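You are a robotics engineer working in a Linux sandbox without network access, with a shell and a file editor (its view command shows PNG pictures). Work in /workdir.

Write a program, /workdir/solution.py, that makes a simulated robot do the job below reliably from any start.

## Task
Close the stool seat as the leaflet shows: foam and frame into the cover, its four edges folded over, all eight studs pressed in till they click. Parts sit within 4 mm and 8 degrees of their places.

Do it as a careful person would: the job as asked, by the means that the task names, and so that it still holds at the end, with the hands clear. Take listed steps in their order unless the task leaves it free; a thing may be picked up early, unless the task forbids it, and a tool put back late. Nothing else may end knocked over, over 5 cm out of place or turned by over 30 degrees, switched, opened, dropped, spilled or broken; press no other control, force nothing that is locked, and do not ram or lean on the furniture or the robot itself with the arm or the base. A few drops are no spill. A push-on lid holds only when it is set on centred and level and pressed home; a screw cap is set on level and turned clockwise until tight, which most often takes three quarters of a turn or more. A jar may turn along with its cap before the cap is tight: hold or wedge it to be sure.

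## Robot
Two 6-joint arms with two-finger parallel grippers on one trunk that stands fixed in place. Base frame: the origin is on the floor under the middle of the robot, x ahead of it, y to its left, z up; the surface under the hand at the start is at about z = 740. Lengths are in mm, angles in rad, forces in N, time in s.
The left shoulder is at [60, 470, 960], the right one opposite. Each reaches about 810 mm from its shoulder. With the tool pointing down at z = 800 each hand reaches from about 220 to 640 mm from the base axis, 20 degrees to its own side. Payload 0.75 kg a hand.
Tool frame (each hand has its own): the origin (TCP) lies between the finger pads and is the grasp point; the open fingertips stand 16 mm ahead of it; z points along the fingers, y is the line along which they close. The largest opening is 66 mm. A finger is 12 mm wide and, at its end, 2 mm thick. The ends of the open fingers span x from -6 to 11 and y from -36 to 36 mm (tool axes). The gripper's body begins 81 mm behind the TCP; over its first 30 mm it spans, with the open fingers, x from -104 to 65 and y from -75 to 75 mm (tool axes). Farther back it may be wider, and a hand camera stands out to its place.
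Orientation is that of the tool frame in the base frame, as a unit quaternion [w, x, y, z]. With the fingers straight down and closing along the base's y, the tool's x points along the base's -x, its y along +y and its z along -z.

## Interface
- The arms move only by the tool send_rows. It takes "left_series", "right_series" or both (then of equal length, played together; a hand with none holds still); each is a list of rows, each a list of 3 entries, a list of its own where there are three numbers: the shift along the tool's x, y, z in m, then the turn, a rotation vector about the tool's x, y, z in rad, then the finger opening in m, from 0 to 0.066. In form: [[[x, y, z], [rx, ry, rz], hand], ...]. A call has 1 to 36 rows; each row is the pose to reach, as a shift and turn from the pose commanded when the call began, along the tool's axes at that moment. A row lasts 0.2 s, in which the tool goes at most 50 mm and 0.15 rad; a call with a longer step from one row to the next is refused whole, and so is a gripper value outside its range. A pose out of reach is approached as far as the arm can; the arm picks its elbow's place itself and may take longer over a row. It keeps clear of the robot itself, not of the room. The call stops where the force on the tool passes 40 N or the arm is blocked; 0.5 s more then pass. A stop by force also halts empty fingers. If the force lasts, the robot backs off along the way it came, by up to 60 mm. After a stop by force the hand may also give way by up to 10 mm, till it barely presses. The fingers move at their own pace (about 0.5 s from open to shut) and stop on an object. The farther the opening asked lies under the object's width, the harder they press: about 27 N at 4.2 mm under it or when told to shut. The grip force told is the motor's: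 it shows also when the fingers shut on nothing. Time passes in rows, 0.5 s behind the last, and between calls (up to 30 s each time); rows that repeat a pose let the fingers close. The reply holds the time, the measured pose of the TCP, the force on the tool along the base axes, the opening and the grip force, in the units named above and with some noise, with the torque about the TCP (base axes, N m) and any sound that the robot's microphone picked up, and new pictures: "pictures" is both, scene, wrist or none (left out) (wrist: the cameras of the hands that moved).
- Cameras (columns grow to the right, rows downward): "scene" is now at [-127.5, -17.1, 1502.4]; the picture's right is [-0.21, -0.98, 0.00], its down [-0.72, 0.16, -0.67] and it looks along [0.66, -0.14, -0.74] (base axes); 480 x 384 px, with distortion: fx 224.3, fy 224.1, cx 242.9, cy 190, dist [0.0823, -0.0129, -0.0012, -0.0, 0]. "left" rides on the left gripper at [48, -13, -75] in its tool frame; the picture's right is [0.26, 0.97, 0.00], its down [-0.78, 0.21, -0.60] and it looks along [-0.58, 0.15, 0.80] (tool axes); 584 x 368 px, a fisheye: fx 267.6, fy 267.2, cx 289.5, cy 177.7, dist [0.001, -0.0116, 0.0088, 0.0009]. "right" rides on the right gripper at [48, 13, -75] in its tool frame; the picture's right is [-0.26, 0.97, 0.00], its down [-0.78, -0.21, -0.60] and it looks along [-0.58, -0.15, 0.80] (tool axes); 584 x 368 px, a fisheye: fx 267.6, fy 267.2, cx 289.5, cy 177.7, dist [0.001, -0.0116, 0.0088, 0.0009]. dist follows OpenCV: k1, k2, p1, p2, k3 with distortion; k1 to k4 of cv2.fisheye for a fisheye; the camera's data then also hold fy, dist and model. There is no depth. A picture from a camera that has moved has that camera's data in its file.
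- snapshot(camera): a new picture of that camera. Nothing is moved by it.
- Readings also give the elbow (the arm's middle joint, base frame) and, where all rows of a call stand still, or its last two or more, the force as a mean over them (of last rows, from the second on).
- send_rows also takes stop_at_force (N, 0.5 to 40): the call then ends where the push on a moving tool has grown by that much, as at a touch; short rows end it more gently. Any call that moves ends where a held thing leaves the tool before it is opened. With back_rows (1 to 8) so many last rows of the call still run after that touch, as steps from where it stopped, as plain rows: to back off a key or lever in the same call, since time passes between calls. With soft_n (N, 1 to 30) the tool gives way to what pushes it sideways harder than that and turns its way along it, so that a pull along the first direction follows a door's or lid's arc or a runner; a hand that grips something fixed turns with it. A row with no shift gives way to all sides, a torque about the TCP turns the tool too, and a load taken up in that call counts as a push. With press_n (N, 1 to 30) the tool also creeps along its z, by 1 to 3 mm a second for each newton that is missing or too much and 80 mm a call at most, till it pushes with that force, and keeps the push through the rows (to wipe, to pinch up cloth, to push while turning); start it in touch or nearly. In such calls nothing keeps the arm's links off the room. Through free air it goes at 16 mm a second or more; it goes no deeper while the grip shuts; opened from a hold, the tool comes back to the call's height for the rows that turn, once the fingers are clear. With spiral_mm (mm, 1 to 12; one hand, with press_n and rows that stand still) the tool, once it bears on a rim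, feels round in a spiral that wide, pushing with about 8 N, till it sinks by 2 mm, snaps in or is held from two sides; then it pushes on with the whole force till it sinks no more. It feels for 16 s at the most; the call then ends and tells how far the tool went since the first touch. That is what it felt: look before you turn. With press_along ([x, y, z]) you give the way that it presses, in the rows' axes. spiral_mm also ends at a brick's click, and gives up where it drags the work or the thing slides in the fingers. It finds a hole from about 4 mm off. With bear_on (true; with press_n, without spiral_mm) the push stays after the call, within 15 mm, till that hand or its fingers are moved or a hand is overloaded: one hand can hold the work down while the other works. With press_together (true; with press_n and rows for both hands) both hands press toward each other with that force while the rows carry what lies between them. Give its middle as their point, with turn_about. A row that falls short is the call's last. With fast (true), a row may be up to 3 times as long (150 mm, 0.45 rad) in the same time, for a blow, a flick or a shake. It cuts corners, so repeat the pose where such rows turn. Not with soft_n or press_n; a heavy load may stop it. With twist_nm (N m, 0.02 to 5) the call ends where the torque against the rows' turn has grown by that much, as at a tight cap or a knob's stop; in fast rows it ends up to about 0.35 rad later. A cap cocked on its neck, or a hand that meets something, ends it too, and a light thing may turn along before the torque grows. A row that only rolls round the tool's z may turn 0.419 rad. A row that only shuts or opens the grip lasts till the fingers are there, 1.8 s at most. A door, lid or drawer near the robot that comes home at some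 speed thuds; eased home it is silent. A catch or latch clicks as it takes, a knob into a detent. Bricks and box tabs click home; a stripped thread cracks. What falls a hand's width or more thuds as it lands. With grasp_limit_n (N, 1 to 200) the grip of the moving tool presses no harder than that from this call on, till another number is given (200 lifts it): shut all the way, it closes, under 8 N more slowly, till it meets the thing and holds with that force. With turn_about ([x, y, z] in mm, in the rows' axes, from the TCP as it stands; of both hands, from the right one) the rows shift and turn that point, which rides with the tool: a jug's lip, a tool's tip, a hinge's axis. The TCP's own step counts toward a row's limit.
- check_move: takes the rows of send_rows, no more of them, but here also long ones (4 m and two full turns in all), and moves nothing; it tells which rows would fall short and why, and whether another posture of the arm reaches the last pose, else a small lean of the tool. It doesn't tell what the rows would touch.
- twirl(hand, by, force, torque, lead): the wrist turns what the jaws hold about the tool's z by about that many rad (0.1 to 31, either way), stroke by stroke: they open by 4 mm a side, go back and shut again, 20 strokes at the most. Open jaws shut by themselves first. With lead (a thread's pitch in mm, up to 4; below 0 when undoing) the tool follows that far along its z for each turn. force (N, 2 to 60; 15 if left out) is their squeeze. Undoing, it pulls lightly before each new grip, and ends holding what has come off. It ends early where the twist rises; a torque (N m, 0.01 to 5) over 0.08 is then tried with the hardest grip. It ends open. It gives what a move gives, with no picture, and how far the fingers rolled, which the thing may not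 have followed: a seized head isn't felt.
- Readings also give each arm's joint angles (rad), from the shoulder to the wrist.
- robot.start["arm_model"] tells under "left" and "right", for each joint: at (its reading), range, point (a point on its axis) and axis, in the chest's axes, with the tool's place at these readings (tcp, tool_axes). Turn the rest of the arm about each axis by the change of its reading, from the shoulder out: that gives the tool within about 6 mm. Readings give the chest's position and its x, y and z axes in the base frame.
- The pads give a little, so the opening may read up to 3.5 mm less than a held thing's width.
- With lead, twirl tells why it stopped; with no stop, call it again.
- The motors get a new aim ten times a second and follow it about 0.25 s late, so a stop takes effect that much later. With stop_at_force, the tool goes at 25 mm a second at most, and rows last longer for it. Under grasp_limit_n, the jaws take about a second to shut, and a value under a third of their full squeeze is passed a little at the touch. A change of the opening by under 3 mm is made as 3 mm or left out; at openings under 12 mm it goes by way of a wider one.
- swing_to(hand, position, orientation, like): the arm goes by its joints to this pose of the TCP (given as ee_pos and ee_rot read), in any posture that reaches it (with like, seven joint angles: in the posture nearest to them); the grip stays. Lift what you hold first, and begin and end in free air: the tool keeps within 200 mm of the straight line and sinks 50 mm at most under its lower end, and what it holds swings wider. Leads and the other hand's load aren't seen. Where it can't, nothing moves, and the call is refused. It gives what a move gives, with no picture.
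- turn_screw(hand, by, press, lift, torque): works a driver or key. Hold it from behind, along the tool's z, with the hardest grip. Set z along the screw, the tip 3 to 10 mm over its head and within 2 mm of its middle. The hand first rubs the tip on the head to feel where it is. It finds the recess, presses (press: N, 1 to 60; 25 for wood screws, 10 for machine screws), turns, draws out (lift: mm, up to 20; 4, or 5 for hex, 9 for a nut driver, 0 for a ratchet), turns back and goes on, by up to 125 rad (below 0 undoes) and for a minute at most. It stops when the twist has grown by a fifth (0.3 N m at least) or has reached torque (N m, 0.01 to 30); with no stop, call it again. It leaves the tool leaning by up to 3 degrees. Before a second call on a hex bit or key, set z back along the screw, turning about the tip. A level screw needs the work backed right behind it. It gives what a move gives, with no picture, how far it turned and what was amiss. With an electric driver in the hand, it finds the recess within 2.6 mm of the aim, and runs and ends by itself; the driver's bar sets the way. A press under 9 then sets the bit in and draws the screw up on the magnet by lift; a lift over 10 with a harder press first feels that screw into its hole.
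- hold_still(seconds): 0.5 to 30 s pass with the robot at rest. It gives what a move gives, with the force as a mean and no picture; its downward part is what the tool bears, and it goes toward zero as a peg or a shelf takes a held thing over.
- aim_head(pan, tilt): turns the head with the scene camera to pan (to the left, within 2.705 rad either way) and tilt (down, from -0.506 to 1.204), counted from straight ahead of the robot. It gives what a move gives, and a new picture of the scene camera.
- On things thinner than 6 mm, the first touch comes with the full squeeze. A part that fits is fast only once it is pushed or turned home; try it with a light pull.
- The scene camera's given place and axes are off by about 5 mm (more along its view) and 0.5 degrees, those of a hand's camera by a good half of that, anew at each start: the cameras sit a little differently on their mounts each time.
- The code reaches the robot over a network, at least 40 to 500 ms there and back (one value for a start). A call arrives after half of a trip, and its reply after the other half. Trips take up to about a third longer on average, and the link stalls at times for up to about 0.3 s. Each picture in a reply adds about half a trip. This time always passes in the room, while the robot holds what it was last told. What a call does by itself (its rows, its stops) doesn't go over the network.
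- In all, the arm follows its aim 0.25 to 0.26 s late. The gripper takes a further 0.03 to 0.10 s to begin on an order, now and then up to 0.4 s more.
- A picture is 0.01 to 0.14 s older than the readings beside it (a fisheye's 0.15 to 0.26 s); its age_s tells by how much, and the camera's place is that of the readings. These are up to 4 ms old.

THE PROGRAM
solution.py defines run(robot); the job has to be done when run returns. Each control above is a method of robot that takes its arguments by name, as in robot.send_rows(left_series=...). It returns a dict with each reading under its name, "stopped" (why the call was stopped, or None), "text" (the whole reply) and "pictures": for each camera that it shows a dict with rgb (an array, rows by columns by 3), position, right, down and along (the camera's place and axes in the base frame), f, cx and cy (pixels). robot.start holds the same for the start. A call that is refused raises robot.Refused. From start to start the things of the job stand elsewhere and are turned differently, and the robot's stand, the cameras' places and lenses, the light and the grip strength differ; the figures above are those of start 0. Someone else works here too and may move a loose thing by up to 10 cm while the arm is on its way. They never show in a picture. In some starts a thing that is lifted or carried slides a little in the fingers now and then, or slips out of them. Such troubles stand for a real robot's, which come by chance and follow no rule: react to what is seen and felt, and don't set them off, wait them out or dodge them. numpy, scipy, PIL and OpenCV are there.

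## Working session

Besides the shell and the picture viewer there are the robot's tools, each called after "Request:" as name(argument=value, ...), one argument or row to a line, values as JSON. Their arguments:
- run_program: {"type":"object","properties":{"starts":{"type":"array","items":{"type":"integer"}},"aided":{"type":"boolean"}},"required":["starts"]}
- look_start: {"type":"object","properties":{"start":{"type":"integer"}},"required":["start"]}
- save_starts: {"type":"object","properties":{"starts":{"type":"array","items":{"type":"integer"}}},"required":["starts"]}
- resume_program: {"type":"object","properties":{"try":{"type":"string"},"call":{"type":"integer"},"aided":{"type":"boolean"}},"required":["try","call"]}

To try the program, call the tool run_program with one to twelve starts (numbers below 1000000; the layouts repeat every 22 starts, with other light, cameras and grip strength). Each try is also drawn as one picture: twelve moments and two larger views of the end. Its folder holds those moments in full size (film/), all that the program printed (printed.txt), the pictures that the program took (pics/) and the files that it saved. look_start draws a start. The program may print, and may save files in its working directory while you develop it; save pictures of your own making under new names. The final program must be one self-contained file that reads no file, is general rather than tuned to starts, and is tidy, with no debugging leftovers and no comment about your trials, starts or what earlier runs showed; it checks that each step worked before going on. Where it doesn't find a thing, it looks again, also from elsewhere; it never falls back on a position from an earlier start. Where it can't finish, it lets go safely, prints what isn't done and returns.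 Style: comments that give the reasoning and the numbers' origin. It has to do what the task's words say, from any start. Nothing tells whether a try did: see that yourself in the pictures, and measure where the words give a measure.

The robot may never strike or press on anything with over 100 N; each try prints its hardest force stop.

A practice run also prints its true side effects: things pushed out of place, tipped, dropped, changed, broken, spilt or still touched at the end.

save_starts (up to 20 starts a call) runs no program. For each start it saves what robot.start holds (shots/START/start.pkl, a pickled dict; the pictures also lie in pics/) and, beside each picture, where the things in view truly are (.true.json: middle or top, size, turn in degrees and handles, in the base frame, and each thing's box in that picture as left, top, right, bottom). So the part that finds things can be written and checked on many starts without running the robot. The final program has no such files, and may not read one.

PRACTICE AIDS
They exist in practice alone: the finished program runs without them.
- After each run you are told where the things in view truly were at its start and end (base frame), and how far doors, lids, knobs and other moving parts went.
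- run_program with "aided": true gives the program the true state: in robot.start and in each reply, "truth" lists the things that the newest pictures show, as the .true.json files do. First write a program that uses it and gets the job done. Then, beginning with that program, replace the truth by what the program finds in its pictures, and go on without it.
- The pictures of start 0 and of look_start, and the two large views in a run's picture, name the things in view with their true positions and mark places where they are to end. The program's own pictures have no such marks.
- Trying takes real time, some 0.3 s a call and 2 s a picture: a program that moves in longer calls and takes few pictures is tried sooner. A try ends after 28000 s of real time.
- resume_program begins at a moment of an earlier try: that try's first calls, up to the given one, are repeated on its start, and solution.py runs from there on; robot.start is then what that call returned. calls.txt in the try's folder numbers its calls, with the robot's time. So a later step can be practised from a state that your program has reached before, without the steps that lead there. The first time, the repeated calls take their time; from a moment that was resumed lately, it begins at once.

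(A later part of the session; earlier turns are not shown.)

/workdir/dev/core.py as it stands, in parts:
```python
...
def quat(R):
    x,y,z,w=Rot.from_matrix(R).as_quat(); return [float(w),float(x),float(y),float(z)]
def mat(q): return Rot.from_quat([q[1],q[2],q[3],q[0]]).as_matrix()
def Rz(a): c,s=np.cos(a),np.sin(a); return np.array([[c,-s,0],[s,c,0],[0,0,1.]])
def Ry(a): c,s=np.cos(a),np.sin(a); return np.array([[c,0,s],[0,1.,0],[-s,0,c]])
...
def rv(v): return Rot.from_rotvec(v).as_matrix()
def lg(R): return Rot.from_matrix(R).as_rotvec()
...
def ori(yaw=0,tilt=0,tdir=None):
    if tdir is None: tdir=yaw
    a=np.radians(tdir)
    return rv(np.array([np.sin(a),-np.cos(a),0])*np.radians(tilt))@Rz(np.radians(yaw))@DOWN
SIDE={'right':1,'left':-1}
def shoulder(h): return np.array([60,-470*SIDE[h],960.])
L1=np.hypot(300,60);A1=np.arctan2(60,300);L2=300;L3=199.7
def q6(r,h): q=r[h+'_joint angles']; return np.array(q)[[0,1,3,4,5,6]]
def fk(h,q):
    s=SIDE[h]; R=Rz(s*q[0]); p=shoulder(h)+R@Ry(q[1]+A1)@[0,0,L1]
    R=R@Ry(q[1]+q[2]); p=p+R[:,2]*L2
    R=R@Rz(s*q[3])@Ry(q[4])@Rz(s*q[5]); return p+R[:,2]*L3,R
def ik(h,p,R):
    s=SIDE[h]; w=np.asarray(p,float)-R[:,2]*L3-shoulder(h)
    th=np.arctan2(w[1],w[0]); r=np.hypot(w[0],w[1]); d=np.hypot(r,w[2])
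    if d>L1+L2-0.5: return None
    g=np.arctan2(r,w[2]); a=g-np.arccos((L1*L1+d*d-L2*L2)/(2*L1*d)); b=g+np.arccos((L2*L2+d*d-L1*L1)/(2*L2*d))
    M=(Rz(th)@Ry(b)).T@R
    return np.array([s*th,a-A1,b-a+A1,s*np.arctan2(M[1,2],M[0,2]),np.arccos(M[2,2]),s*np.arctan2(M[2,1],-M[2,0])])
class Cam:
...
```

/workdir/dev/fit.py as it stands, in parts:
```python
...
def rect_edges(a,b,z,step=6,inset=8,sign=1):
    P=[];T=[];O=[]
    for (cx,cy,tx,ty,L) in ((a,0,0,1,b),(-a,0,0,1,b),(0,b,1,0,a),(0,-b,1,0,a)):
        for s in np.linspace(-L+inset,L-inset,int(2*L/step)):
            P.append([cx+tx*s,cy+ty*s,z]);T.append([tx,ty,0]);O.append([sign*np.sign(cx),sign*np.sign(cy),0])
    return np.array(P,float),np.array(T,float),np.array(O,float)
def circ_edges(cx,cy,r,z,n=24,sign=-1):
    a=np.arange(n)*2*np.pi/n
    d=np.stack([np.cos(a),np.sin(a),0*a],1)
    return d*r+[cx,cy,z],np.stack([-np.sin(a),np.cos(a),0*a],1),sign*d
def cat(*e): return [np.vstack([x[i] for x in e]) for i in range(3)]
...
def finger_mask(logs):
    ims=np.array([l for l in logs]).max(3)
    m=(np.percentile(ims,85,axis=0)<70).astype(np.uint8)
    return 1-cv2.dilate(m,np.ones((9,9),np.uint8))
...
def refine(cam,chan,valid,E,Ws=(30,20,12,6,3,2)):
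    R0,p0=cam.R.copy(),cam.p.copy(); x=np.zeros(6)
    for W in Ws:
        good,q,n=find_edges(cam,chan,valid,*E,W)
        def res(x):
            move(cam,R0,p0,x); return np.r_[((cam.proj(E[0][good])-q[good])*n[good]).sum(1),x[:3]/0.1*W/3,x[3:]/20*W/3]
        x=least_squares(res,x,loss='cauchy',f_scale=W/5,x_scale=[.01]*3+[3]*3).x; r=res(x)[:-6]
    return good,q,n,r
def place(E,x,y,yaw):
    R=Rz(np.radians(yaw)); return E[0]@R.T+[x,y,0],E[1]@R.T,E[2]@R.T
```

View /workdir/view/a.png

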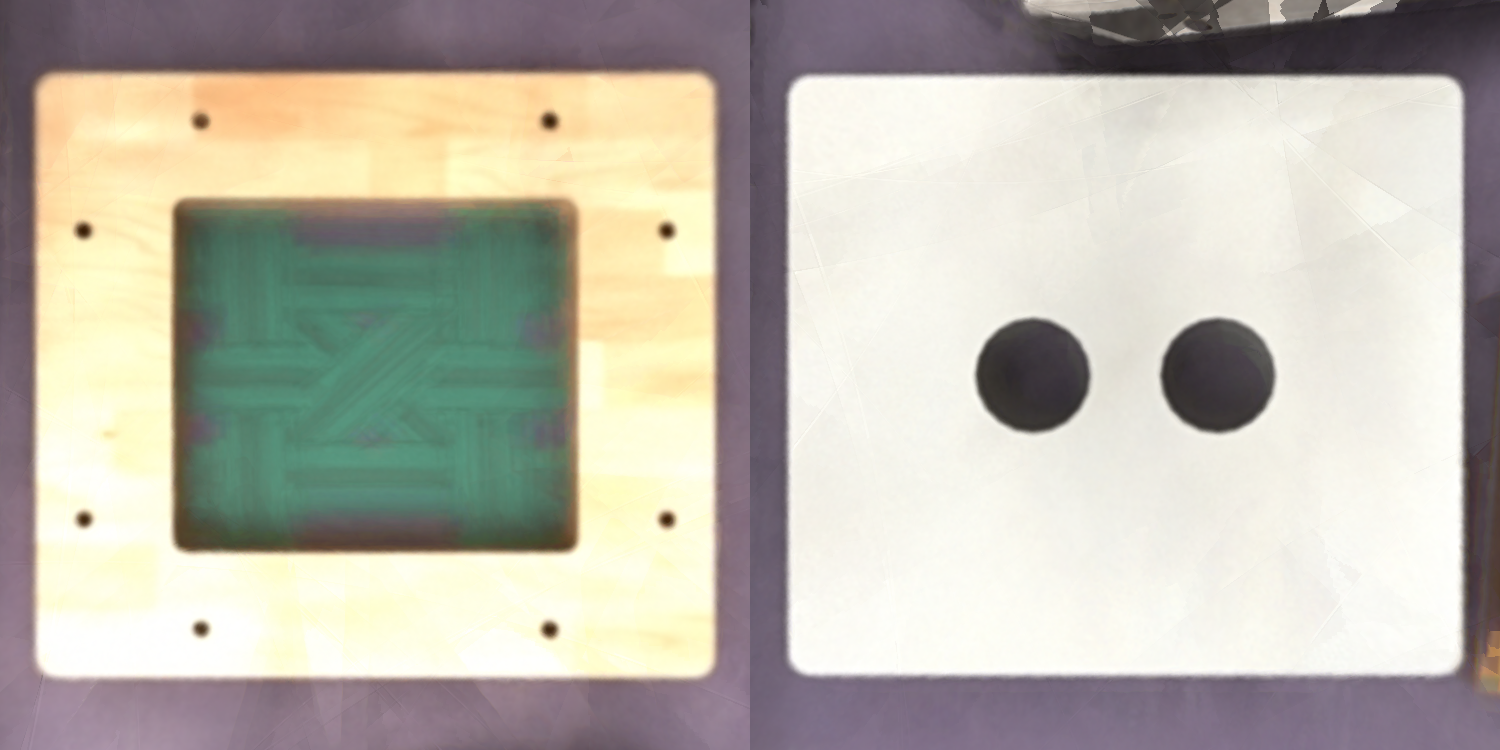

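```bash
cd /workdir; cat > dev/t4.py <<'E'
import sys,glob; sys.path.insert(0,'/workdir/dev')
from fit import *
np.set_printoptions(precision=2,suppress=True,linewidth=170)
D={}
for s,fp,op in ((3,(344,-415,-2),(360,262,-4)),(7,(332,-383,2),(339,360,172))):
  log=pickle.load(open(f'runs/006_start{s}/log.pkl','rb'))
  for name,h,pose,E0,E1 in (('webbed stool frame','right',fp,rect_edges(136,121,760),rect_edges(81,70.5,760,sign=-1)),('cored foam cushion','left',op,rect_edges(135,120,780,inset=14),cat(circ_edges(37,0,23,780),circ_edges(-37,0,23,780)))):
    L=[r for r in log if r['tag']==name]
    valid=finger_mask([r['pictures'][h]['rgb'] for r in L])
    D[s,h]=[]
    for r in L:
        c=Cam(r['pictures'][h]); R0,p0=c.R.copy(),c.p.copy()
        chan=c.rgb[...,0].astype(np.float32)
        refine(c,chan,valid,place(E0,*pose))
        good,q,n,res=refine(c,chan,valid,place(cat(E0,E1),*pose),Ws=(3,2,2))
        if np.median(np.abs(res))>0.25: print('bad',s,h,np.median(np.abs(res))); continue
        D[s,h].append(dict(q=q6(r,h),p=c.p.copy(),R=c.R.copy(),p0=p0,R0=R0,tp=np.array(r[h+'_ee_pos']),tR=mat(r[h+'_ee_rot']),qc=ik(h,*r['cmd']),pose=pose))
pickle.dump(D,open('dev/cal.pkl','wb'))
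E
python3 dev/t4.py
cat > dev/t5.py <<'E'
import sys,glob; sys.path.insert(0,'/workdir/dev')
from fit import *
np.set_printoptions(precision=2,suppress=True,linewidth=170)
D=pickle.load(open('dev/cal.pkl','rb'))
for (s,h),L in D.items():
    # per-picture joint errors, given a common mount and object pose
    def jerr(x):
        out=[]
        for d in L:
            Rc=d['tR'].T@d['R0']; pc=d['tR'].T@(d['p0']-d['tp'])
            W=Rz(x[8]); c0=np.array([*d['pose'][:2],0])
            R=W@d['R']@(rv(x[:3])@Rc).T; p=W@(d['p']-c0)+c0+[x[6],x[7],0]-R@(pc+x[3:6])
            q0=ik(h,d['tp'],d['tR'])
            out.append(ik(h,p,R)-q0)
        return np.degrees(np.array(out))
    def res(x):
        e=jerr(x); return np.r_[((e-e.mean(0))*[3,3,2,1,1,1]).ravel(),x[:3]/0.005*.3,x[3:6]/3*.3,x[6:8]/.3*.3,x[8]/.005*.3]
    x=least_squares(res,np.zeros(9),loss='soft_l1',f_scale=.3).x
    print(s,h,np.degrees(x[:3]),x[3:8],np.degrees(x[8]))
    e=jerr(x); print('mean',e.mean(0),'sd',e.std(0))
    if s==3:
      for d,ee in zip(L,e): print(np.degrees(d['q']).round(0),ee,np.degrees(d['q']-d['qc']))
E
python3 dev/t5.py
```

```text
3 right [ 0.54 -0.24  0.  ] [-5.37 -1.34  5.79  1.66  0.  ] 0.5342459066544102
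mean [ 1.38 -0.18 -0.42 -2.45  0.25  3.86] sd [0.21 0.19 0.29 0.14 0.26 0.3 ]
[ -4.  -3. 115.  16.  80.  59.] [ 1.27 -0.16 -0.45 -2.47  0.19  3.89] [ 0.26  1.7  -0.03 -0.34  0.18 -0.22]
[  4. -21. 127.   1.  75. -14.] [ 0.92 -0.24 -0.39 -2.25  0.24  3.25] [-0.1   1.28 -0.13  0.09  0.24  0.27]
[ 20. -20. 137.  -6.  60.  40.] [ 1.58 -0.29 -0.39 -2.53  0.42  4.1 ] [-0.18 -0.07 -0.11  0.15  0.19 -0.29]
[ 23. -13. 107.  -7.  97.   8.] [ 1.55 -0.26 -0.25 -2.44  0.04  3.88] [-0.14  0.17  0.62  0.01 -0.23  0.29]
[-12.  -9. 118.   8.  79. -47.] [ 1.5  -0.24 -0.53 -2.53  0.31  4.11] [ 0.31  0.08 -0.04 -0.44  0.12  0.29]
[ 34.  20.  80. -11. 113.  29.] [ 1.39 -0.73  0.51 -2.38 -0.53  3.67] [-0.08  0.14  0.73  0.18 -0.4  -0.44]
[ 34.  20.  81. -20. 110. -34.] [ 1.32  0.01 -0.32 -2.33  0.02  3.69] [ 0.17  1.82 -0.12  0.16  0.14  0.16]
[ 19.  -3. 100.   3.  85. 129.] [ 1.29  0.24 -0.83 -2.37  0.45  3.77] [ 0.24  1.68  0.03 -0.09  0.12 -0.15]
[-14.   5.  92.  23. 100.  89.] [ 0.89 -0.3  -0.19 -2.27  0.03  3.33] [ 0.1   0.21  0.45 -0.37 -0.    0.19]
[  1.  16.  92.  14.  89. 125.] [ 1.33 -0.22 -0.35 -2.48  0.1   3.81] [-0.32  0.29 -0.06  0.34 -0.02 -0.45]
[ -2. -25. 120.   1.  86. -34.] [ 1.58 -0.06 -0.6  -2.48  0.28  3.99] [ 0.07  1.3  -0.19 -0.02  0.25 -0.02]
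[   2.   -1.  119.    3.   64. -118.] [ 1.52 -0.   -0.68 -2.64  0.44  4.06] [-0.08  0.06  0.66 -0.15  0.13  0.42]
[ -3. -19. 140.  16.  58.  33.] [ 1.55 -0.26 -0.71 -2.76  0.64  4.55] [ 0.2   1.16 -0.02 -0.3   0.05  0.01]
[ 19. -18. 128.  -0.  70.  56.] [ 1.46 -0.28 -0.4  -2.48  0.33  3.99] [-0.18  0.24  0.47  0.15 -0.07 -0.32]
[  56.   -5.  118.  -29.   75. -152.] [ 1.8  -0.21 -0.21 -2.42  0.38  4.04] [-0.14  0.19  0.47  0.29 -0.28  0.21]
[-18.   6. 103.   9.  89. -75.] [ 1.33  0.14 -0.9  -2.47  0.46  3.88] [ 0.14  0.09  0.72 -0.35 -0.34 -0.13]
[  -2.  -19.  139.    6.   48. -117.] [ 1.52 -0.21 -0.69 -2.77  0.68  4.2 ] [-0.21  1.4  -0.18  0.01  0.28  0.15]
[ 36.  -3. 120. -13.  66. 149.] [ 1.34 -0.14 -0.39 -2.33  0.3   3.73] [-0.26 -0.02  0.64  0.26 -0.47 -0.2 ]
[ 10.  16.  90.  -7.  96. -58.] [ 1.1  -0.2  -0.26 -2.3  -0.04  3.41] [ 0.11  0.35  0.45  0.05 -0.16  0.18]
[ 28. -14. 115.  -3.  76. 131.] [ 1.26 -0.04 -0.59 -2.31  0.42  3.69] [-0.29  1.64 -0.19 -0.02  0.16 -0.47]
[  31.    3.   96.  -17.   86. -134.] [ 1.42 -0.35 -0.1  -2.36  0.04  3.76] [-0.09  0.13  0.71  0.04 -0.39  0.57]
[  3. -11. 123.   9.  75.  39.] [ 1.52 -0.19 -0.52 -2.58  0.32  4.2 ] [ 0.23  1.37  0.05 -0.14 -0.01 -0.3 ]
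3 left [-0.29  0.03 -0.  ] [ 0.3   0.11 -1.25  0.37 -0.11] -0.8600171066490463
mean [ 1.47 -0.4   0.17 -2.71 -0.92 -1.09] sd [0.07 0.07 0.11 0.21 0.12 0.1 ]
[   8.  -13.  113.   14.   70. -128.] [ 1.38 -0.41  0.18 -3.02 -0.94 -1.01] [ 0.11  0.06  0.56 -0.26  0.11  0.19]
[ 33.  -5. 107.   1.  82.   3.] [ 1.3  -0.42  0.13 -2.73 -0.92 -1.2 ] [-0.1   0.1   0.82  0.15 -0.44 -0.41]
[  32.    5.  110.   -2.   60. -106.] [ 1.47 -0.36  0.1  -2.6  -0.91 -1.22] [ 0.06  0.1  -0.13  0.05  0.21 -0.08]
[ 24.  32.  54.  18. 117.  76.] [ 1.52 -0.42  0.46 -2.99 -1.12 -1.  ] [ 0.1   0.35  0.67 -0.03 -0.22 -0.1 ]
[ 35.  14. 102.   6.  72. 103.] [ 1.56 -0.3   0.1  -2.72 -0.87 -1.04] [-0.27  2.13 -0.21  0.28  0.22 -0.44]
[ 26.  28.  71.   6. 107.  -1.] [ 1.42 -0.2   0.16 -2.89 -1.03 -1.09] [ 0.11  0.58  0.53 -0.12 -0.14  0.18]
[ 39.  10.  92.   0.  78. 161.] [ 1.44 -0.44  0.18 -2.47 -0.92 -1.12] [-0.2   2.18 -0.06  0.22  0.25 -0.44]
[21. 23. 90. 18. 87. 71.] [ 1.52 -0.33  0.27 -2.95 -0.98 -1.07] [ 0.17  0.42  0.53 -0.12 -0.28  0.04]
[ 34.   4. 116.  -3.  62. -12.] [ 1.45 -0.48  0.22 -2.64 -0.95 -1.25] [-0.1   1.91 -0.17 -0.01  0.34  0.39]
[  25.    8.   93.    3.   78. -131.] [ 1.52 -0.48  0.33 -2.83 -1.07 -0.94] [ 0.3   0.22  0.69 -0.4  -0.21  0.37]
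[ 32.  -1.  97.   9.  77. 141.] [ 1.44 -0.48  0.18 -2.71 -0.84 -1.02] [-0.14  1.86 -0.11  0.07  0.04 -0.28]
[ 47.  17.  74.  -2.  94. 136.] [ 1.43 -0.4   0.13 -2.47 -0.94 -1.04] [-0.22  0.19  0.77  0.4  -0.25  0.13]
[ 46.   9. 103.  -6.  78.  62.] [ 1.5  -0.33  0.02 -2.55 -0.83 -1.1 ] [ 0.32  2.11 -0.17 -0.05  0.18  0.28]
[ 19.  -4. 124.  24.  50. 154.] [ 1.45 -0.42  0.12 -2.97 -0.68 -0.94] [ 0.11  1.85 -0.34 -0.25  0.43 -0.27]
[ 47.  -5. 115.  -3.  65. 108.] [ 1.5  -0.45 -0.   -2.43 -0.7  -1.13] [-0.14  1.58  0.78  0.2  -0.3   0.17]
[ 57.  12. 104. -15.  74. 110.] [ 1.6  -0.45  0.09 -2.33 -1.02 -1.22] [-0.05  0.12  0.68  0.2  -0.24 -0.07]
7 right [ 0.02  0.27 -0.  ] [ 4.52  1.4   3.67 -0.17 -0.06] 0.06521737016581432
mean [ 0.54  0.23 -0.5  -0.67  0.22  1.94] sd [2.12 0.49 0.57 1.37 0.22 2.67]
7 left [ 0.03 -0.09  0.  ] [ 2.35 -1.79 -0.42 -3.44  0.06] 1.03838093428164
mean [-2.39  0.47 -0.13  3.83  1.38 -0.24] sd [2.55 0.1  0.22 2.11 0.49 3.57]
```

```bash
cd /workdir; sed -i 's/if s==3:/if s==7:/' dev/t5.py; python3 dev/t5.py | tail -44
```

```text
3 left [-0.29  0.03 -0.  ] [ 0.3   0.11 -1.25  0.37 -0.11] -0.8600171066490463
mean [ 1.47 -0.4   0.17 -2.71 -0.92 -1.09] sd [0.07 0.07 0.11 0.21 0.12 0.1 ]
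7 right [ 0.02  0.27 -0.  ] [ 4.52  1.4   3.67 -0.17 -0.06] 0.06521737016581432
mean [ 0.54  0.23 -0.5  -0.67  0.22  1.94] sd [2.12 0.49 0.57 1.37 0.22 2.67]
[  2.  -5. 117.  17.  78.  65.] [-0.4  -0.09 -0.09 -0.07  0.2   0.72] [ 0.31  1.75 -0.4  -0.4   0.4  -0.03]
[ 12. -22. 129.   1.  75.  -6.] [-1.17  0.19 -0.2   0.27  0.04 -0.15] [-0.29  1.31 -0.19  0.23  0.38 -0.1 ]
[ 29. -19. 137.  -6.  60.  48.] [ 0.69  0.41 -0.57 -0.79  0.52  2.21] [-0.02 -0.14 -0.07  0.24  0.26 -0.51]
[ 30. -13. 107.  -6.  98.  15.] [-0.22  0.05 -0.33 -0.3   0.14  0.96] [-0.03 -0.1   0.69 -0.14 -0.28  0.39]
[ -6. -12. 122.   9.  78. -42.] [ 0.22  0.37 -0.55 -0.26  0.3   1.44] [-0.08  0.12 -0.13 -0.15  0.24 -0.14]
[ 38.  22.  77.  -9. 115.  33.] [-0.22  0.05 -0.42 -0.42  0.26  0.99] [-0.12  0.43  0.45  0.17 -0.13 -0.49]
[ 38.  22.  79. -18. 112. -30.] [ 0.03  0.26 -0.63 -0.51  0.34  1.05] [ 0.05  2.05 -0.2   0.33  0.26  0.35]
[ 24.  -2. 100.   3.  85. 135.] [ 0.09  0.17 -0.39 -0.44  0.26  1.38] [ 0.03  2.04 -0.37 -0.09  0.35 -0.28]
[-10.   2.  96.  25.  97.  93.] [ 0.03  0.34 -0.58 -0.18  0.3   1.45] [ 0.01  0.07  0.78 -0.11 -0.36 -0.06]
[  6.  15.  95.  15.  88. 129.] [10.06  2.23 -2.85 -6.85 -0.47 13.93] [-0.19  0.29  0.58  0.15  0.24 -0.44]
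[  7. -27. 121.   1.  87. -25.] [ 0.26  0.28 -0.38 -0.33  0.1   1.46] [-0.05  1.22 -0.08  0.18  0.09  0.36]
[   8.   -2.  120.    3.   64. -112.] [ 0.48  0.39 -0.77 -0.56  0.6   1.73] [-0.1   0.19  0.43 -0.17  0.44  0.43]
[  6. -22. 141.  15.  56.  42.] [ 0.65  0.24 -0.63 -0.74  0.43  2.39] [-0.12  1.28 -0.09  0.04  0.31 -0.67]
[ 26. -18. 128.   0.  70.  64.] [-0.05 -0.03 -0.2  -0.34  0.22  1.19] [-0.31 -0.12  0.8   0.37 -0.36 -0.45]
[-13.   2. 107.  11.  87. -71.] [ 0.34  0.26 -0.64 -0.23  0.42  1.68] [ 0.09  0.18  0.6  -0.23 -0.22  0.11]
[   7.  -22.  140.    3.   48. -106.] [ 0.57 -0.08 -0.14 -0.74  0.14  2.12] [-0.04  1.33 -0.26 -0.06  0.44 -0.19]
[ 42.  -1. 118. -13.  68. 154.] [ 0.04 -0.26  0.16 -0.52  0.    1.2 ] [-0.1   0.07  0.61  0.28 -0.3  -0.12]
[ 15.  15.  91.  -5.  96. -53.] [ 0.02  0.08 -0.43 -0.27  0.26  1.18] [ 0.07  0.46  0.38 -0.05 -0.08  0.09]
[ 35. -13. 114.  -3.  76. 138.] [-0.23  0.31 -0.54 -0.24  0.36  1.04] [-0.21  1.62 -0.25  0.01  0.34 -0.57]
[  36.    5.   94.  -17.   88. -129.] [-0.1  -0.58  0.22 -0.3  -0.11  1.13] [ 0.07  0.2   0.69  0.04 -0.3   0.56]
[ 10. -12. 124.  10.  74.  45.] [ 0.42  0.32 -0.61 -0.5   0.38  1.89] [-0.05  1.4  -0.05 -0.1   0.13 -0.41]
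[-21. -10. 125.  30.  69. 155.] [ 0.37  0.09 -0.42 -0.36  0.22  1.8 ] [ 0.11 -0.1  -0.11 -0.22  0.15 -0.22]
7 left [ 0.03 -0.09  0.  ] [ 2.35 -1.79 -0.42 -3.44  0.06] 1.03838093428164
mean [-2.39  0.47 -0.13  3.83  1.38 -0.24] sd [2.55 0.1  0.22 2.11 0.49 3.57]
[ 35.  -7. 120.  -7.  74.  52.] [-1.92  0.49 -0.22  3.17  1.43  0.57] [-0.36  0.01 -0.08  0.35  0.12 -0.58]
[  0. -11. 131.  26.  56. 134.] [-1.61  0.56 -0.09  3.37  1.41  0.73] [ 0.16  1.64 -0.16 -0.14  0.22 -0.37]
[ 34. -20. 129.  -2.  65.  94.] [-1.87  0.52  0.04  3.1   1.12  0.57] [-0.3   1.58  0.29  0.26  0.02  0.12]
[ 50.  -4. 124. -17.  68. 105.] [-2.08  0.34  0.01  2.86  1.38  0.5 ] [-0.31 -0.03  0.61  0.28 -0.31 -0.34]
[ -15.  -27.  135.   20.   63. -132.] [-1.17  0.41  0.2   3.44  1.25  1.14] [ 0.12  1.28 -0.08 -0.33  0.14  0.01]
[  9. -18. 120.  -0.  74. -81.] [-1.54  0.51 -0.07  3.42  1.51  0.85] [-0.11 -0.12  0.59 -0.08 -0.28 -0.2 ]
[  9.   6.  85.  -2. 102. -73.] [-1.65  0.7  -0.47  3.46  1.88  0.79] [-0.1   0.25  0.48  0.08 -0.12 -0.35]
[ 44.  -1. 120. -11.  70. 101.] [-2.04  0.36 -0.04  2.96  1.4   0.48] [-0.19  1.69 -0.03  0.15  0.2  -0.2 ]
[  30.   -1.  120.   -8.   59. -155.] [-12.22   0.65  -0.77  11.96  -0.36 -14.04] [ 0.1   0.26  0.3   0.02  0.17 -0.12]
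[  12.   14.   84.    1.   92. -135.] [-1.81  0.34 -0.15  3.38  1.8   0.59] [ 0.26  0.14  0.83 -0.34 -0.49 -0.08]
[ 30.   2. 107.  -2.  74. 163.] [-1.91  0.4  -0.11  3.11  1.6   0.5 ] [-0.19  2.   -0.02  0.19  0.12 -0.24]
[   6.  -18.  127.    5.   62. -119.] [-1.62  0.55  0.    3.44  1.47  0.76] [ 0.15  1.47  0.   -0.13  0.17  0.25]
[ 12.  -8. 125.   2.  59. -98.] [-1.63  0.44 -0.05  3.43  1.6   0.75] [-0.    0.03  0.47 -0.13  0.09  0.  ]
[ -5.  -1. 104.  17.  97.  14.] [-1.65  0.37  0.02  3.61  1.37  0.7 ] [ 0.27  0.11  0.61 -0.36 -0.32 -0.31]
[ 30.   8.  87.   1. 105.  51.] [-1.82  0.46 -0.29  3.16  1.53  0.6 ] [-0.37  0.14  0.66  0.21 -0.22 -0.36]
[ 16.   6. 110.  -2.  73. -84.] [-1.71  0.46 -0.16  3.44  1.73  0.63] [ 0.15  1.9  -0.1   0.05  0.12 -0.01]
```

```bash
cd /workdir; cat >> dev/core.py <<'E'
def chain(h,q):
    s=SIDE[h]; S=shoulder(h); R1=Rz(s*q[0]); E=S+R1@Ry(q[1]+A1)@[0,0,L1]
    R3=R1@Ry(q[1]+q[2]); W=E+R3[:,2]*L2; R4=R3@Rz(s*q[3]); R5=R4@Ry(q[4]); R=R5@Rz(s*q[5]); p=W+R[:,2]*L3
    pts=np.array([S,S,E,W,W,W]); ax=np.array([[0,0,s],R1[:,1],R1[:,1],s*R3[:,2],R4[:,1],s*R[:,2]])
    return pts,ax,p,R
def jac(h,q):
    pts,ax,p,R=chain(h,q); return np.vstack([np.cross(ax,p-pts).T/1000,ax.T])
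def gravfeat(h,q):
    pts,ax,p,R=chain(h,q); g=np.array([0,0,-9.81])
    M=[(pts[2],2),(pts[3],3),(pts[3]+R[:,2]*90,6)]
    return np.array([[ (ax[j]@np.cross((m-pts[j])/1000,g) if j<n else 0) for m,n in M] for j in range(6)])
E
cat > dev/t6.py <<'E'
import sys,glob; sys.path.insert(0,'/workdir/dev')
from core import *
np.set_printoptions(precision=3,suppress=True,linewidth=170)
for s in (3,7):
  log=pickle.load(open(f'runs/006_start{s}/log.pkl','rb'))
  for h in ('right','left'):
    T=[];E=[];G=[]
    for r in log:
        if r['h']!=h or r['cmd'] is None: continue
        q=q6(r,h); c=ik(h,*r['cmd']); T.append(jac(h,q).T@np.r_[r.get(h+'_mean force',r[h+'_force']),r[h+'_wrist_torque']]); E.append(q-c); G.append(gravfeat(h,q))
    T=np.array(T);E=np.array(E);G=np.array(G)
    for j in range(6):
        g=G[:,j][:,np.abs(G[:,j]).max(0)>1e-6]
        A=np.c_[T[:,j],g]; k=np.linalg.lstsq(A,E[:,j],rcond=None)[0]
        print(s,h,j,'kp',round(1/k[0],1),'mass',k[1:]/k[0],'res deg',np.degrees((E[:,j]-A@k).std()).round(3),'tau range',np.percentile(T[:,j],[5,25,75,95]))
E
python3 dev/t6.py
```

```text
3 right 0 kp 1080.4 mass [] res deg 0.172 tau range [-0.784 -0.346  0.233  1.002]
3 right 1 kp -263.6 mass [ 1.263  0.194 -1.601] res deg 0.751 tau range [-0.861 -0.026  0.548  0.881]
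3 right 2 kp 524.2 mass [ 0.739 -0.064] res deg 0.172 tau range [-3.077 -2.559  2.901  3.36 ]
3 right 3 kp -514.9 mass [-6.14] res deg 0.237 tau range [-0.275 -0.084  0.169  0.356]
3 right 4 kp -1065.8 mass [-8.46] res deg 0.181 tau range [-2.022 -1.441  1.55   2.506]
3 right 5 kp 7.4 mass [] res deg 0.308 tau range [-0.082 -0.048  0.018  0.045]
3 left 0 kp 282.2 mass [] res deg 0.144 tau range [-0.428 -0.249  0.315  0.876]
3 left 1 kp -189.8 mass [ 1.683 -2.439  1.035] res deg 0.819 tau range [-1.574 -0.171  1.061  2.057]
3 left 2 kp 526.4 mass [-0.802  1.706] res deg 0.189 tau range [-3.867 -3.335  3.764  4.939]
3 left 3 kp -928.3 mass [-10.51] res deg 0.161 tau range [-0.276 -0.037  0.064  0.235]
3 left 4 kp -932.5 mass [-7.107] res deg 0.194 tau range [-2.363 -1.952  2.193  3.258]
3 left 5 kp 12.2 mass [] res deg 0.189 tau range [-0.055 -0.019  0.025  0.039]
7 right 0 kp -20343.3 mass [] res deg 0.129 tau range [-0.788 -0.336  0.152  1.232]
7 right 1 kp -273.4 mass [ 0.655  0.789 -2.185] res deg 0.823 tau range [-1.094 -0.212  0.615  1.359]
7 right 2 kp 569.2 mass [ 1.337 -0.564] res deg 0.271 tau range [-3.862 -2.999  3.008  3.5  ]
7 right 3 kp 1190.0 mass [9.911] res deg 0.201 tau range [-0.263 -0.041  0.136  0.331]
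7 right 4 kp -1872.4 mass [-13.369] res deg 0.267 tau range [-2.532 -1.598  1.551  2.884]
7 right 5 kp 15.3 mass [] res deg 0.317 tau range [-0.071 -0.04   0.023  0.048]
7 left 0 kp 140.2 mass [] res deg 0.164 tau range [-0.451 -0.228  0.171  0.371]
7 left 1 kp 2898.3 mass [-17.358 -88.722 105.552] res deg 0.827 tau range [-0.632  0.139  0.43   1.14 ]
7 left 2 kp 551.7 mass [ 2.078 -1.228] res deg 0.111 tau range [-3.275 -2.393  2.65   3.065]
7 left 3 kp -319.3 mass [-6.21] res deg 0.152 tau range [-0.231 -0.083  0.088  0.283]
7 left 4 kp -1061.6 mass [-9.326] res deg 0.149 tau range [-2.285 -1.625  1.404  2.148]
7 left 5 kp 16.3 mass [] res deg 0.185 tau range [-0.039 -0.015  0.032  0.042]
```

```bash
cd /workdir; cat > dev/t6.py <<'E'
import sys,glob; sys.path.insert(0,'/workdir/dev')
from core import *
np.set_printoptions(precision=2,suppress=True,linewidth=190)
for s in (3,):
  log=pickle.load(open(f'runs/006_start{s}/log.pkl','rb'))
  for h in ('right',):
    for r in log[:30]:
        if r['h']!=h or r['cmd'] is None: continue
        q=q6(r,h); c=ik(h,*r['cmd']); F=np.array(r.get(h+'_mean force',r[h+'_force'])); M=np.array(r[h+'_wrist_torque'])
        pts,ax,p,R=chain(h,q); J=jac(h,q)
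        print(np.degrees(q-c),'JF',J[:3].T@F,'JM',J[3:].T@M,'g',gravfeat(h,q)[[1,2,4],2],F)
E
python3 dev/t6.py
```

```text
[ 0.26  1.7  -0.03 -0.34  0.18 -0.22] JF [-0.42 -0.14 -3.03  0.3  -1.85  0.  ] JM [ 0.06  0.15  0.15 -0.07  0.15 -0.01] g [ 2.99  2.54 -0.2 ] [ 9.65 -0.26  0.48]
[-0.1   1.28 -0.13  0.09  0.24  0.27] JF [-0.12  0.01 -2.21 -0.06 -1.45  0.  ] JM [-0.04  0.03  0.03  0.09  0.03  0.04] g [ 2.3   2.8  -0.02] [7.3  0.07 0.45]
[-0.18 -0.07 -0.11  0.15  0.19 -0.29] JF [-0.23 -1.23 -1.61 -0.25 -0.14  0.  ] JM [-0.03  0.25  0.25  0.05  0.25  0.01] g [2.22 2.67 0.05] [ 0.79 -0.78  5.2 ]
[-0.14  0.17  0.62  0.01 -0.23  0.29] JF [-0.38  0.62  2.96 -0.01  1.28  0.  ] JM [ 0.04 -0.23 -0.23  0.1  -0.23 -0.03] g [ 2.67  2.77 -0.16] [-6.6  -3.63 -5.15]
[ 0.31  0.08 -0.04 -0.44  0.12  0.29] JF [ 0.21 -1.04 -0.95  0.25  0.15  0.  ] JM [ 0.03  0.23  0.23 -0.09  0.22  0.01] g [ 2.77  2.64 -0.13] [0.02 0.8  3.89]
[-0.08  0.14  0.73  0.18 -0.4  -0.44] JF [-0.62  0.52  3.15  0.08  1.67 -0.  ] JM [ 0.08 -0.24 -0.24  0.07 -0.26 -0.07] g [ 3.98  2.43 -0.47] [-9.5  -7.18 -3.08]
[ 0.17  1.82 -0.12  0.16  0.14  0.16] JF [ 0.92 -0.   -2.27 -0.04 -1.48 -0.  ] JM [-0.06  0.11  0.11  0.06  0.12 -0.01] g [ 3.99  2.44 -0.44] [7.25 5.99 1.16]
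[ 0.24  1.68  0.03 -0.09  0.12 -0.15] JF [-0.1  -0.2  -3.17  0.06 -2.01  0.  ] JM [ 0.02  0.18  0.18 -0.01  0.18 -0.01] g [ 3.32  2.87 -0.05] [9.64 3.34 2.52]
[ 0.1   0.21  0.45 -0.37 -0.    0.19] JF [ 1.04  0.6   3.06 -0.27  1.61 -0.  ] JM [-0.11 -0.25 -0.25 -0.08 -0.28  0.02] g [ 3.54  2.67 -0.24] [-9.16  3.2  -4.23]
[-0.32  0.29 -0.06  0.34 -0.02 -0.45] JF [-0.2  -1.66 -1.41  0.16 -0.01 -0.  ] JM [ 0.07  0.21  0.21  0.03  0.22 -0.03] g [ 3.94  2.54 -0.26] [ 1.44 -0.33  4.46]
[ 0.07  1.3  -0.19 -0.02  0.25 -0.02] JF [ 0.17 -0.19 -2.59  0.19 -1.44  0.  ] JM [ 0.   0.1  0.1 -0.   0.1  0. ] g [ 2.2   2.92 -0.01] [7.29 0.65 3.26]
[-0.08  0.06  0.66 -0.15  0.13  0.42] JF [-0.17  0.33  2.8  -0.17  1.64  0.  ] JM [-0.02  0.23  0.23  0.02  0.23  0.03] g [ 3.13  2.56 -0.03] [-8.19 -1.    0.01]
[ 0.2   1.16 -0.02 -0.3   0.05  0.01] JF [-0.15 -0.1  -2.21  0.25 -1.38 -0.  ] JM [ 0.08  0.09  0.09 -0.07  0.1  -0.06] g [2.17 2.59 0.02] [ 7.14  0.38 -0.88]
[-0.18  0.24  0.47  0.15 -0.07 -0.32] JF [-0.22  0.84  3.16 -0.17  1.43 -0.  ] JM [-0.01 -0.24 -0.24  0.03 -0.24  0.01] g [ 2.41  2.75 -0.01] [-6.56 -3.15 -3.46]
[-0.14  0.19  0.47  0.29 -0.28  0.21] JF [-1.01  0.65  2.99  0.35  1.5  -0.  ] JM [ 0.09 -0.23 -0.23  0.08 -0.27  0.02] g [ 2.95  2.64 -0.14] [-3.66 -7.13 -2.61]
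[ 0.14  0.09  0.72 -0.35 -0.34 -0.13] JF [ 0.45  0.71  3.05 -0.06  1.52 -0.  ] JM [ 0.02 -0.27 -0.27 -0.03 -0.26 -0.06] g [ 3.4   2.53 -0.26] [-8.21  3.16 -2.49]
[-0.21  1.4  -0.18  0.01  0.28  0.15] JF [-0.37 -0.43 -3.08 -0.05 -1.72 -0.  ] JM [0.   0.25 0.25 0.05 0.25 0.03] g [2.34 2.77 0.2 ] [ 8.66 -1.15  0.38]
[-0.26 -0.02  0.64  0.26 -0.47 -0.2 ] JF [-0.66  0.82  3.21  0.04  1.61  0.  ] JM [ 0.04 -0.28 -0.28  0.08 -0.29  0.01] g [ 2.99  2.57 -0.07] [-6.   -5.65 -1.9 ]
[ 0.11  0.35  0.45  0.05 -0.16  0.18] JF [-0.02  0.76  3.39  0.25  1.84  0.  ] JM [ 0.07 -0.32 -0.32 -0.07 -0.32 -0.01] g [ 3.87  2.5  -0.33] [-10.81  -1.25  -2.34]
[-0.29  1.64 -0.19 -0.02  0.16 -0.47] JF [-0.13 -0.38 -3.14 -0.18 -1.8   0.  ] JM [ 0.03  0.25  0.25 -0.09  0.25 -0.05] g [2.79 2.95 0.06] [8.19 3.48 2.84]
[-0.09  0.13  0.71  0.04 -0.39  0.57] JF [-0.74  0.86  3.41  0.24  1.84 -0.  ] JM [ 0.01 -0.26 -0.26  0.08 -0.26  0.06] g [ 3.59  2.83 -0.09] [-8.01 -5.4  -3.98]
[ 0.23  1.37  0.05 -0.14 -0.01 -0.3 ] JF [-0.18 -0.27 -3.06  0.21 -1.78 -0.  ] JM [ 0.06  0.23  0.23 -0.09  0.24 -0.01] g [ 2.66  2.63 -0.11] [9.07 0.92 0.97]
[-0.05  0.29  0.6  -0.19  0.14  0.35] JF [ 0.21  0.57  3.23 -0.34  1.88 -0.  ] JM [0.03 0.08 0.08 0.06 0.1  0.02] g [4.18 3.11 0.28] [-7.73 -6.18 -1.44]
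[-0.15  0.45  0.5   0.17 -0.06 -0.22] JF [-0.64  0.6   2.96  0.16  1.97 -0.  ] JM [ 0.06 -0.07 -0.07 -0.   -0.08 -0.04] g [4.65 2.82 0.03] [-3.85 -9.11 -0.19]
[ 0.26  2.47 -0.29 -0.52  0.34  0.59] JF [-0.23  0.1  -3.32  0.2  -2.44  0.  ] JM [ 0.02  0.02  0.02 -0.09  0.01 -0.02] g [4.41 2.83 0.05] [ 8.81  8.69 -1.24]
[ 0.09  1.83  0.02  0.1   0.08 -0.09] JF [-0.57  0.15 -2.94  0.28 -1.8   0.  ] JM [ 0.13  0.17  0.17 -0.06  0.2  -0.06] g [3.57 3.16 0.32] [8.87 5.18 0.43]
[-0.15  0.55  0.54  0.2  -0.11 -0.37] JF [-0.09 -0.79  0.1  -0.03  0.64 -0.  ] JM [ 0.06  0.15  0.15  0.07  0.16 -0.05] g [5.31 2.92 0.04] [-1.69 -2.82  1.15]
[ 0.06  2.48 -0.09  0.18  0.19  0.05] JF [ 0.26 -0.75 -4.22  0.07 -3.1  -0.  ] JM [-0.04  0.24  0.24 -0.02  0.24  0.04] g [ 4.58  2.9  -0.03] [ 9.11 12.7   2.88]
[-0.06  0.61  0.17  0.05  0.31 -0.07] JF [-0.31  1.04  3.38 -0.14  2.65  0.  ] JM [ 0.07  0.08  0.08  0.09  0.09 -0.07] g [ 5.24  2.91 -0.01] [ -7.19 -11.16  -0.9 ]
[ 0.12  2.42 -0.17 -0.24  0.31 -0.45] JF [-1.56  0.64 -2.76  0.47 -2.1   0.  ] JM [ 0.21  0.13  0.13 -0.04  0.25 -0.06] g [ 4.26  2.71 -0.1 ] [10.58  4.46 -2.46]
```

```bash
cd /workdir; cat > solution.py <<'E'
import sys; sys.path.insert(0,'/workdir/dev')
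from core import *
np.set_printoptions(precision=2,suppress=True,linewidth=190)
def run(robot):
    h='right'; log=[]
    st={}
    def sw(p,R):
        q=ik(h,p,R); robot.swing_to(hand=h,position=[float(v) for v in p],orientation=quat(R),like=[float(v) for v in np.insert(q,2,0)]); st['c']=q
    def go(c,g=0.0,n=1,tag='',**k):
        p0,R0=fk(h,st['c']); rows=[]
        for i in range(1,n+1):
            p,R=fk(h,st['c']+(c-st['c'])*i/n); rows.append([(R0.T@(p-p0)/1000).tolist(),lg(R0.T@R).tolist(),g])
        r=robot.send_rows(right_series=rows,**k); st['c']=c.copy(); r.pop('truth',0); log.append((tag,c.copy(),r)); return r
    sw([420,-150,950],ori(40,15)); c0=st['c'].copy(); go(c0)
    amp=np.radians([1.2,3,1.5,1.2,1.2,1.5])
    for rep in range(2):
      for t in np.r_[np.arange(0,1.01,.1),np.arange(.9,-1.01,-.1),np.arange(-.9,0.01,.1)]:
        r=go(c0+amp*t,n=1+2*rep,tag='tri')
    r=robot.hold_still(seconds=3); log.append(('hold',st['c'],r))
    rng=np.random.default_rng(0)
    for k in range(40):
        go(c0+amp*rng.uniform(-1,1,6),n=2,tag='rnd')
    sw([400,-560,900],ori(0,0)); sw([480,-570,830],ori(0,0))
    for z in list(range(800,725,-5))+list(range(725,801,5)):
        r=go(ik(h,[480,-570,z],ori(0,0)),tag='press')
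        print(z,r['right_ee_pos'],r['right_force'],np.degrees(q6(r,h)-st['c']),r['stopped'])
    pickle.dump(log,open('log.pkl','wb'))
E
cat > dev/t7.py <<'E'
import sys,glob; sys.path.insert(0,'/workdir/dev')
from core import *
np.set_printoptions(precision=2,suppress=True,linewidth=190)
log=pickle.load(open(sorted(glob.glob('runs/007*/log.pkl'))[0],'rb'))
c0=log[0][1];pq=None
for k,(tag,c,r) in enumerate(log):
    q=q6(r,'right')
    if (tag=='tri' and k<42) or tag=='hold' or (tag=='rnd' and k<100): print(tag,np.degrees(c-c0),'q',np.degrees(q-c0),'lag',np.degrees(q-c))
E
```

```text
(no output)
```

Request:
run_program(
  starts=[14],
)

```text
start 14: the program ran to its end; ended at 190 s after 158 calls; force stops 1, the hardest at 40 N; side effects: none; picture: runs/007_start14/film.png
truly, at the start (base frame, mm): sewn seat cover middle [389.0, -16.0, 764.0], turned -84.0 degrees; cored foam cushion middle [362.0, 359.0, 760.0], turned -7.0 degrees; webbed stool frame middle [335.0, -348.0, 750.0], turned -3.0 degrees; seat stud middle [588.0, 136.0, 754.0], turned -154.0 degrees; seat stud middle [610.0, 261.0, 754.0], turned 48.0 degrees; seat stud middle [505.0, -201.0, 754.0], turned -27.0 degrees; seat stud middle [699.0, -370.0, 754.0], turned -91.0 degrees; right cover edge middle [407.0, -175.0, 790.0], turned to 132.0 degrees (shut 0.0, open 140.0); left cover edge middle [371.0, 144.0, 790.0], turned to 132.0 degrees (shut 0.0, open 140.0); front cover edge middle [244.0, -32.0, 790.0], turned to 132.0 degrees (shut 0.0, open 140.0); back cover edge middle [533.0, 1.0, 790.0], turned to 132.0 degrees (shut 0.0, open 140.0); stud block middle [546.0, -360.0, 752.0], turned -90.0 degrees; stud block middle [546.0, 300.0, 752.0], turned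 -90.0 degrees
truly, at the end (base frame, mm): sewn seat cover middle [389.0, -16.0, 764.0], turned -84.0 degrees; cored foam cushion middle [362.0, 359.0, 760.0], turned -7.0 degrees; webbed stool frame middle [335.0, -348.0, 750.0], turned -3.0 degrees; seat stud middle [588.0, 136.0, 754.0], turned -154.0 degrees; seat stud middle [610.0, 261.0, 754.0], turned 48.0 degrees; seat stud middle [699.0, -370.0, 754.0], turned -91.0 degrees; stud block middle [546.0, -360.0, 752.0], turned -90.0 degrees; left cover edge middle [371.0, 144.0, 790.0], turned to 132.0 degrees (shut 0.0, open 140.0); front cover edge middle [244.0, -32.0, 790.0], turned to 132.0 degrees (shut 0.0, open 140.0); back cover edge middle [533.0, 1.0, 790.0], turned to 132.0 degrees (shut 0.0, open 140.0); right cover edge middle [407.0, -175.0, 790.0], turned to 132.0 degrees (shut 0.0, open 140.0); stud block middle [546.0, 300.0, 752.0], turned -90.0 degrees
truly, parts that move: right cover edge turns from 0 (shut) to 140 (open) degrees: 132 at the start, 132 to 132 on the way, 132 at the end; left cover edge turns from 0 (shut) to 140 (open) degrees: 132 at the start, 132 to 132 on the way, 132 at the end; front cover edge turns from 0 (shut) to 140 (open) degrees: 132 at the start, 132 to 132 on the way, 132 at the end; back cover edge turns from 0 (shut) to 140 (open) degrees: 132 at the start, 132 to 132 on the way, 132 at the end
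[3.2, -0.3, 3.6] [-0.19 -7.79  6.35  0.17  1.35 -0.59] None
785 [453.1, -564.4, 817.2] [2.3, 0.2, 5.1] [-0.19 -7.78  6.38  0.17  1.36 -0.59] None
780 [453.3, -564.7, 812.4] [1.1, -0.8, 4.4] [-0.19 -7.83  6.37  0.17  1.32 -0.59] None
775 [453.8, -564.7, 806.8] [2.5, -1.0, 3.8] [-0.19 -7.67  6.43  0.17  1.15 -0.59] None
770 [454.2, -564.7, 801.6] [1.1, -0.8, 4.6] [-0.19 -7.62  6.39  0.17  1.14 -0.59] None
765 [454.5, -564.7, 796.5] [1.8, 0.3, 4.6] [-0.19 -7.53  6.37  0.17  1.07 -0.59] None
760 [454.8, -564.7, 791.0] [1.2, 0.5, 4.8] [-0.19 -7.5   6.48  0.17  1.05 -0.59] None
755 [454.7, -564.5, 786.4] [2.7, -0.7, 3.9] [-0.19 -7.6   6.6   0.17  0.91 -0.59] None
750 [454.6, -564.7, 781.9] [2.6, 0.2, 5.1] [-0.19 -7.64  6.8   0.17  0.76 -0.7 ] None
745 [454.0, -564.6, 776.9] [2.1, 0.4, 4.0] [-0.19 -7.75  6.95  0.17  0.71 -0.82] None
740 [454.2, -564.6, 771.8] [1.2, 0.0, 4.8] [-0.19 -7.76  7.01  0.17  0.66 -0.82] None
735 [453.4, -564.7, 766.4] [3.3, -0.2, 4.9] [-0.19 -7.71  7.25  0.17  0.48 -0.82] None
730 [453.2, -564.6, 761.5] [1.8, -0.2, 4.3] [-0.19 -7.72  7.34  0.17  0.41 -0.7 ] None
725 [453.0, -564.4, 756.5] [1.2, 1.8, 5.8] [-0.19 -7.75  7.55  0.17  0.21 -0.82] None
730 [453.0, -564.4, 756.4] [-1.4, 1.2, 2.0] [-0.19 -7.04  7.45  0.17 -0.39 -0.82] None
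735 [450.1, -563.7, 756.6] [2.3, 0.5, -2.8] [-0.19 -6.33  7.37  0.17 -0.15 -0.82] None
740 [447.8, -563.5, 756.7] [5.5, -1.4, -6.6] [-0.3  -5.75  7.29  0.29 -0.03 -0.82] None
745 [447.0, -563.2, 761.1] [7.3, -2.2, -6.2] [-0.3  -5.63  7.24  0.29  0.08 -0.82] None
750 [446.3, -563.2, 765.0] [5.5, -1.5, -7.0] [-0.19 -5.58  7.2   0.29  0.24 -0.7 ] None
755 [446.3, -563.0, 770.4] [6.2, -1.6, -6.2] [-0.19 -5.59  7.17  0.29  0.22 -0.7 ] None
760 [445.8, -563.1, 774.4] [5.1, -0.2, -7.7] [-0.3  -5.5   7.17  0.29  0.25 -0.7 ] None
765 [445.0, -562.5, 778.3] [2.7, 0.1, -6.4] [-0.3  -5.35  7.17  0.29  0.38 -0.7 ] None
770 [444.5, -562.7, 783.0] [0.5, 0.1, -6.4] [-0.3  -5.39  7.19  0.29  0.51 -0.7 ] None
775 [444.0, -562.6, 788.8] [0.5, 0.0, -6.7] [-0.19 -5.55  7.23  0.29  0.74 -0.7 ] None
780 [444.3, -562.5, 792.7] [-1.4, 0.7, -6.9] [-0.19 -5.43  7.06  0.29  0.74 -0.7 ] None
785 [444.5, -562.5, 798.3] [-1.2, -0.2, -7.6] [-0.19 -5.37  6.95  0.29  0.85 -0.59] None
790 [444.7, -562.7, 803.6] [-0.4, 0.7, -7.2] [-0.19 -5.5   6.87  0.29  0.95 -0.59] None
795 [444.7, -562.6, 808.8] [-1.3, 0.3, -7.5] [-0.19 -5.58  6.85  0.29  1.15 -0.59] None
800 [444.7, -562.7, 813.7] [-0.7, 0.2, -7.5] [-0.19 -5.55  6.74  0.29  1.12 -0.59] None
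```

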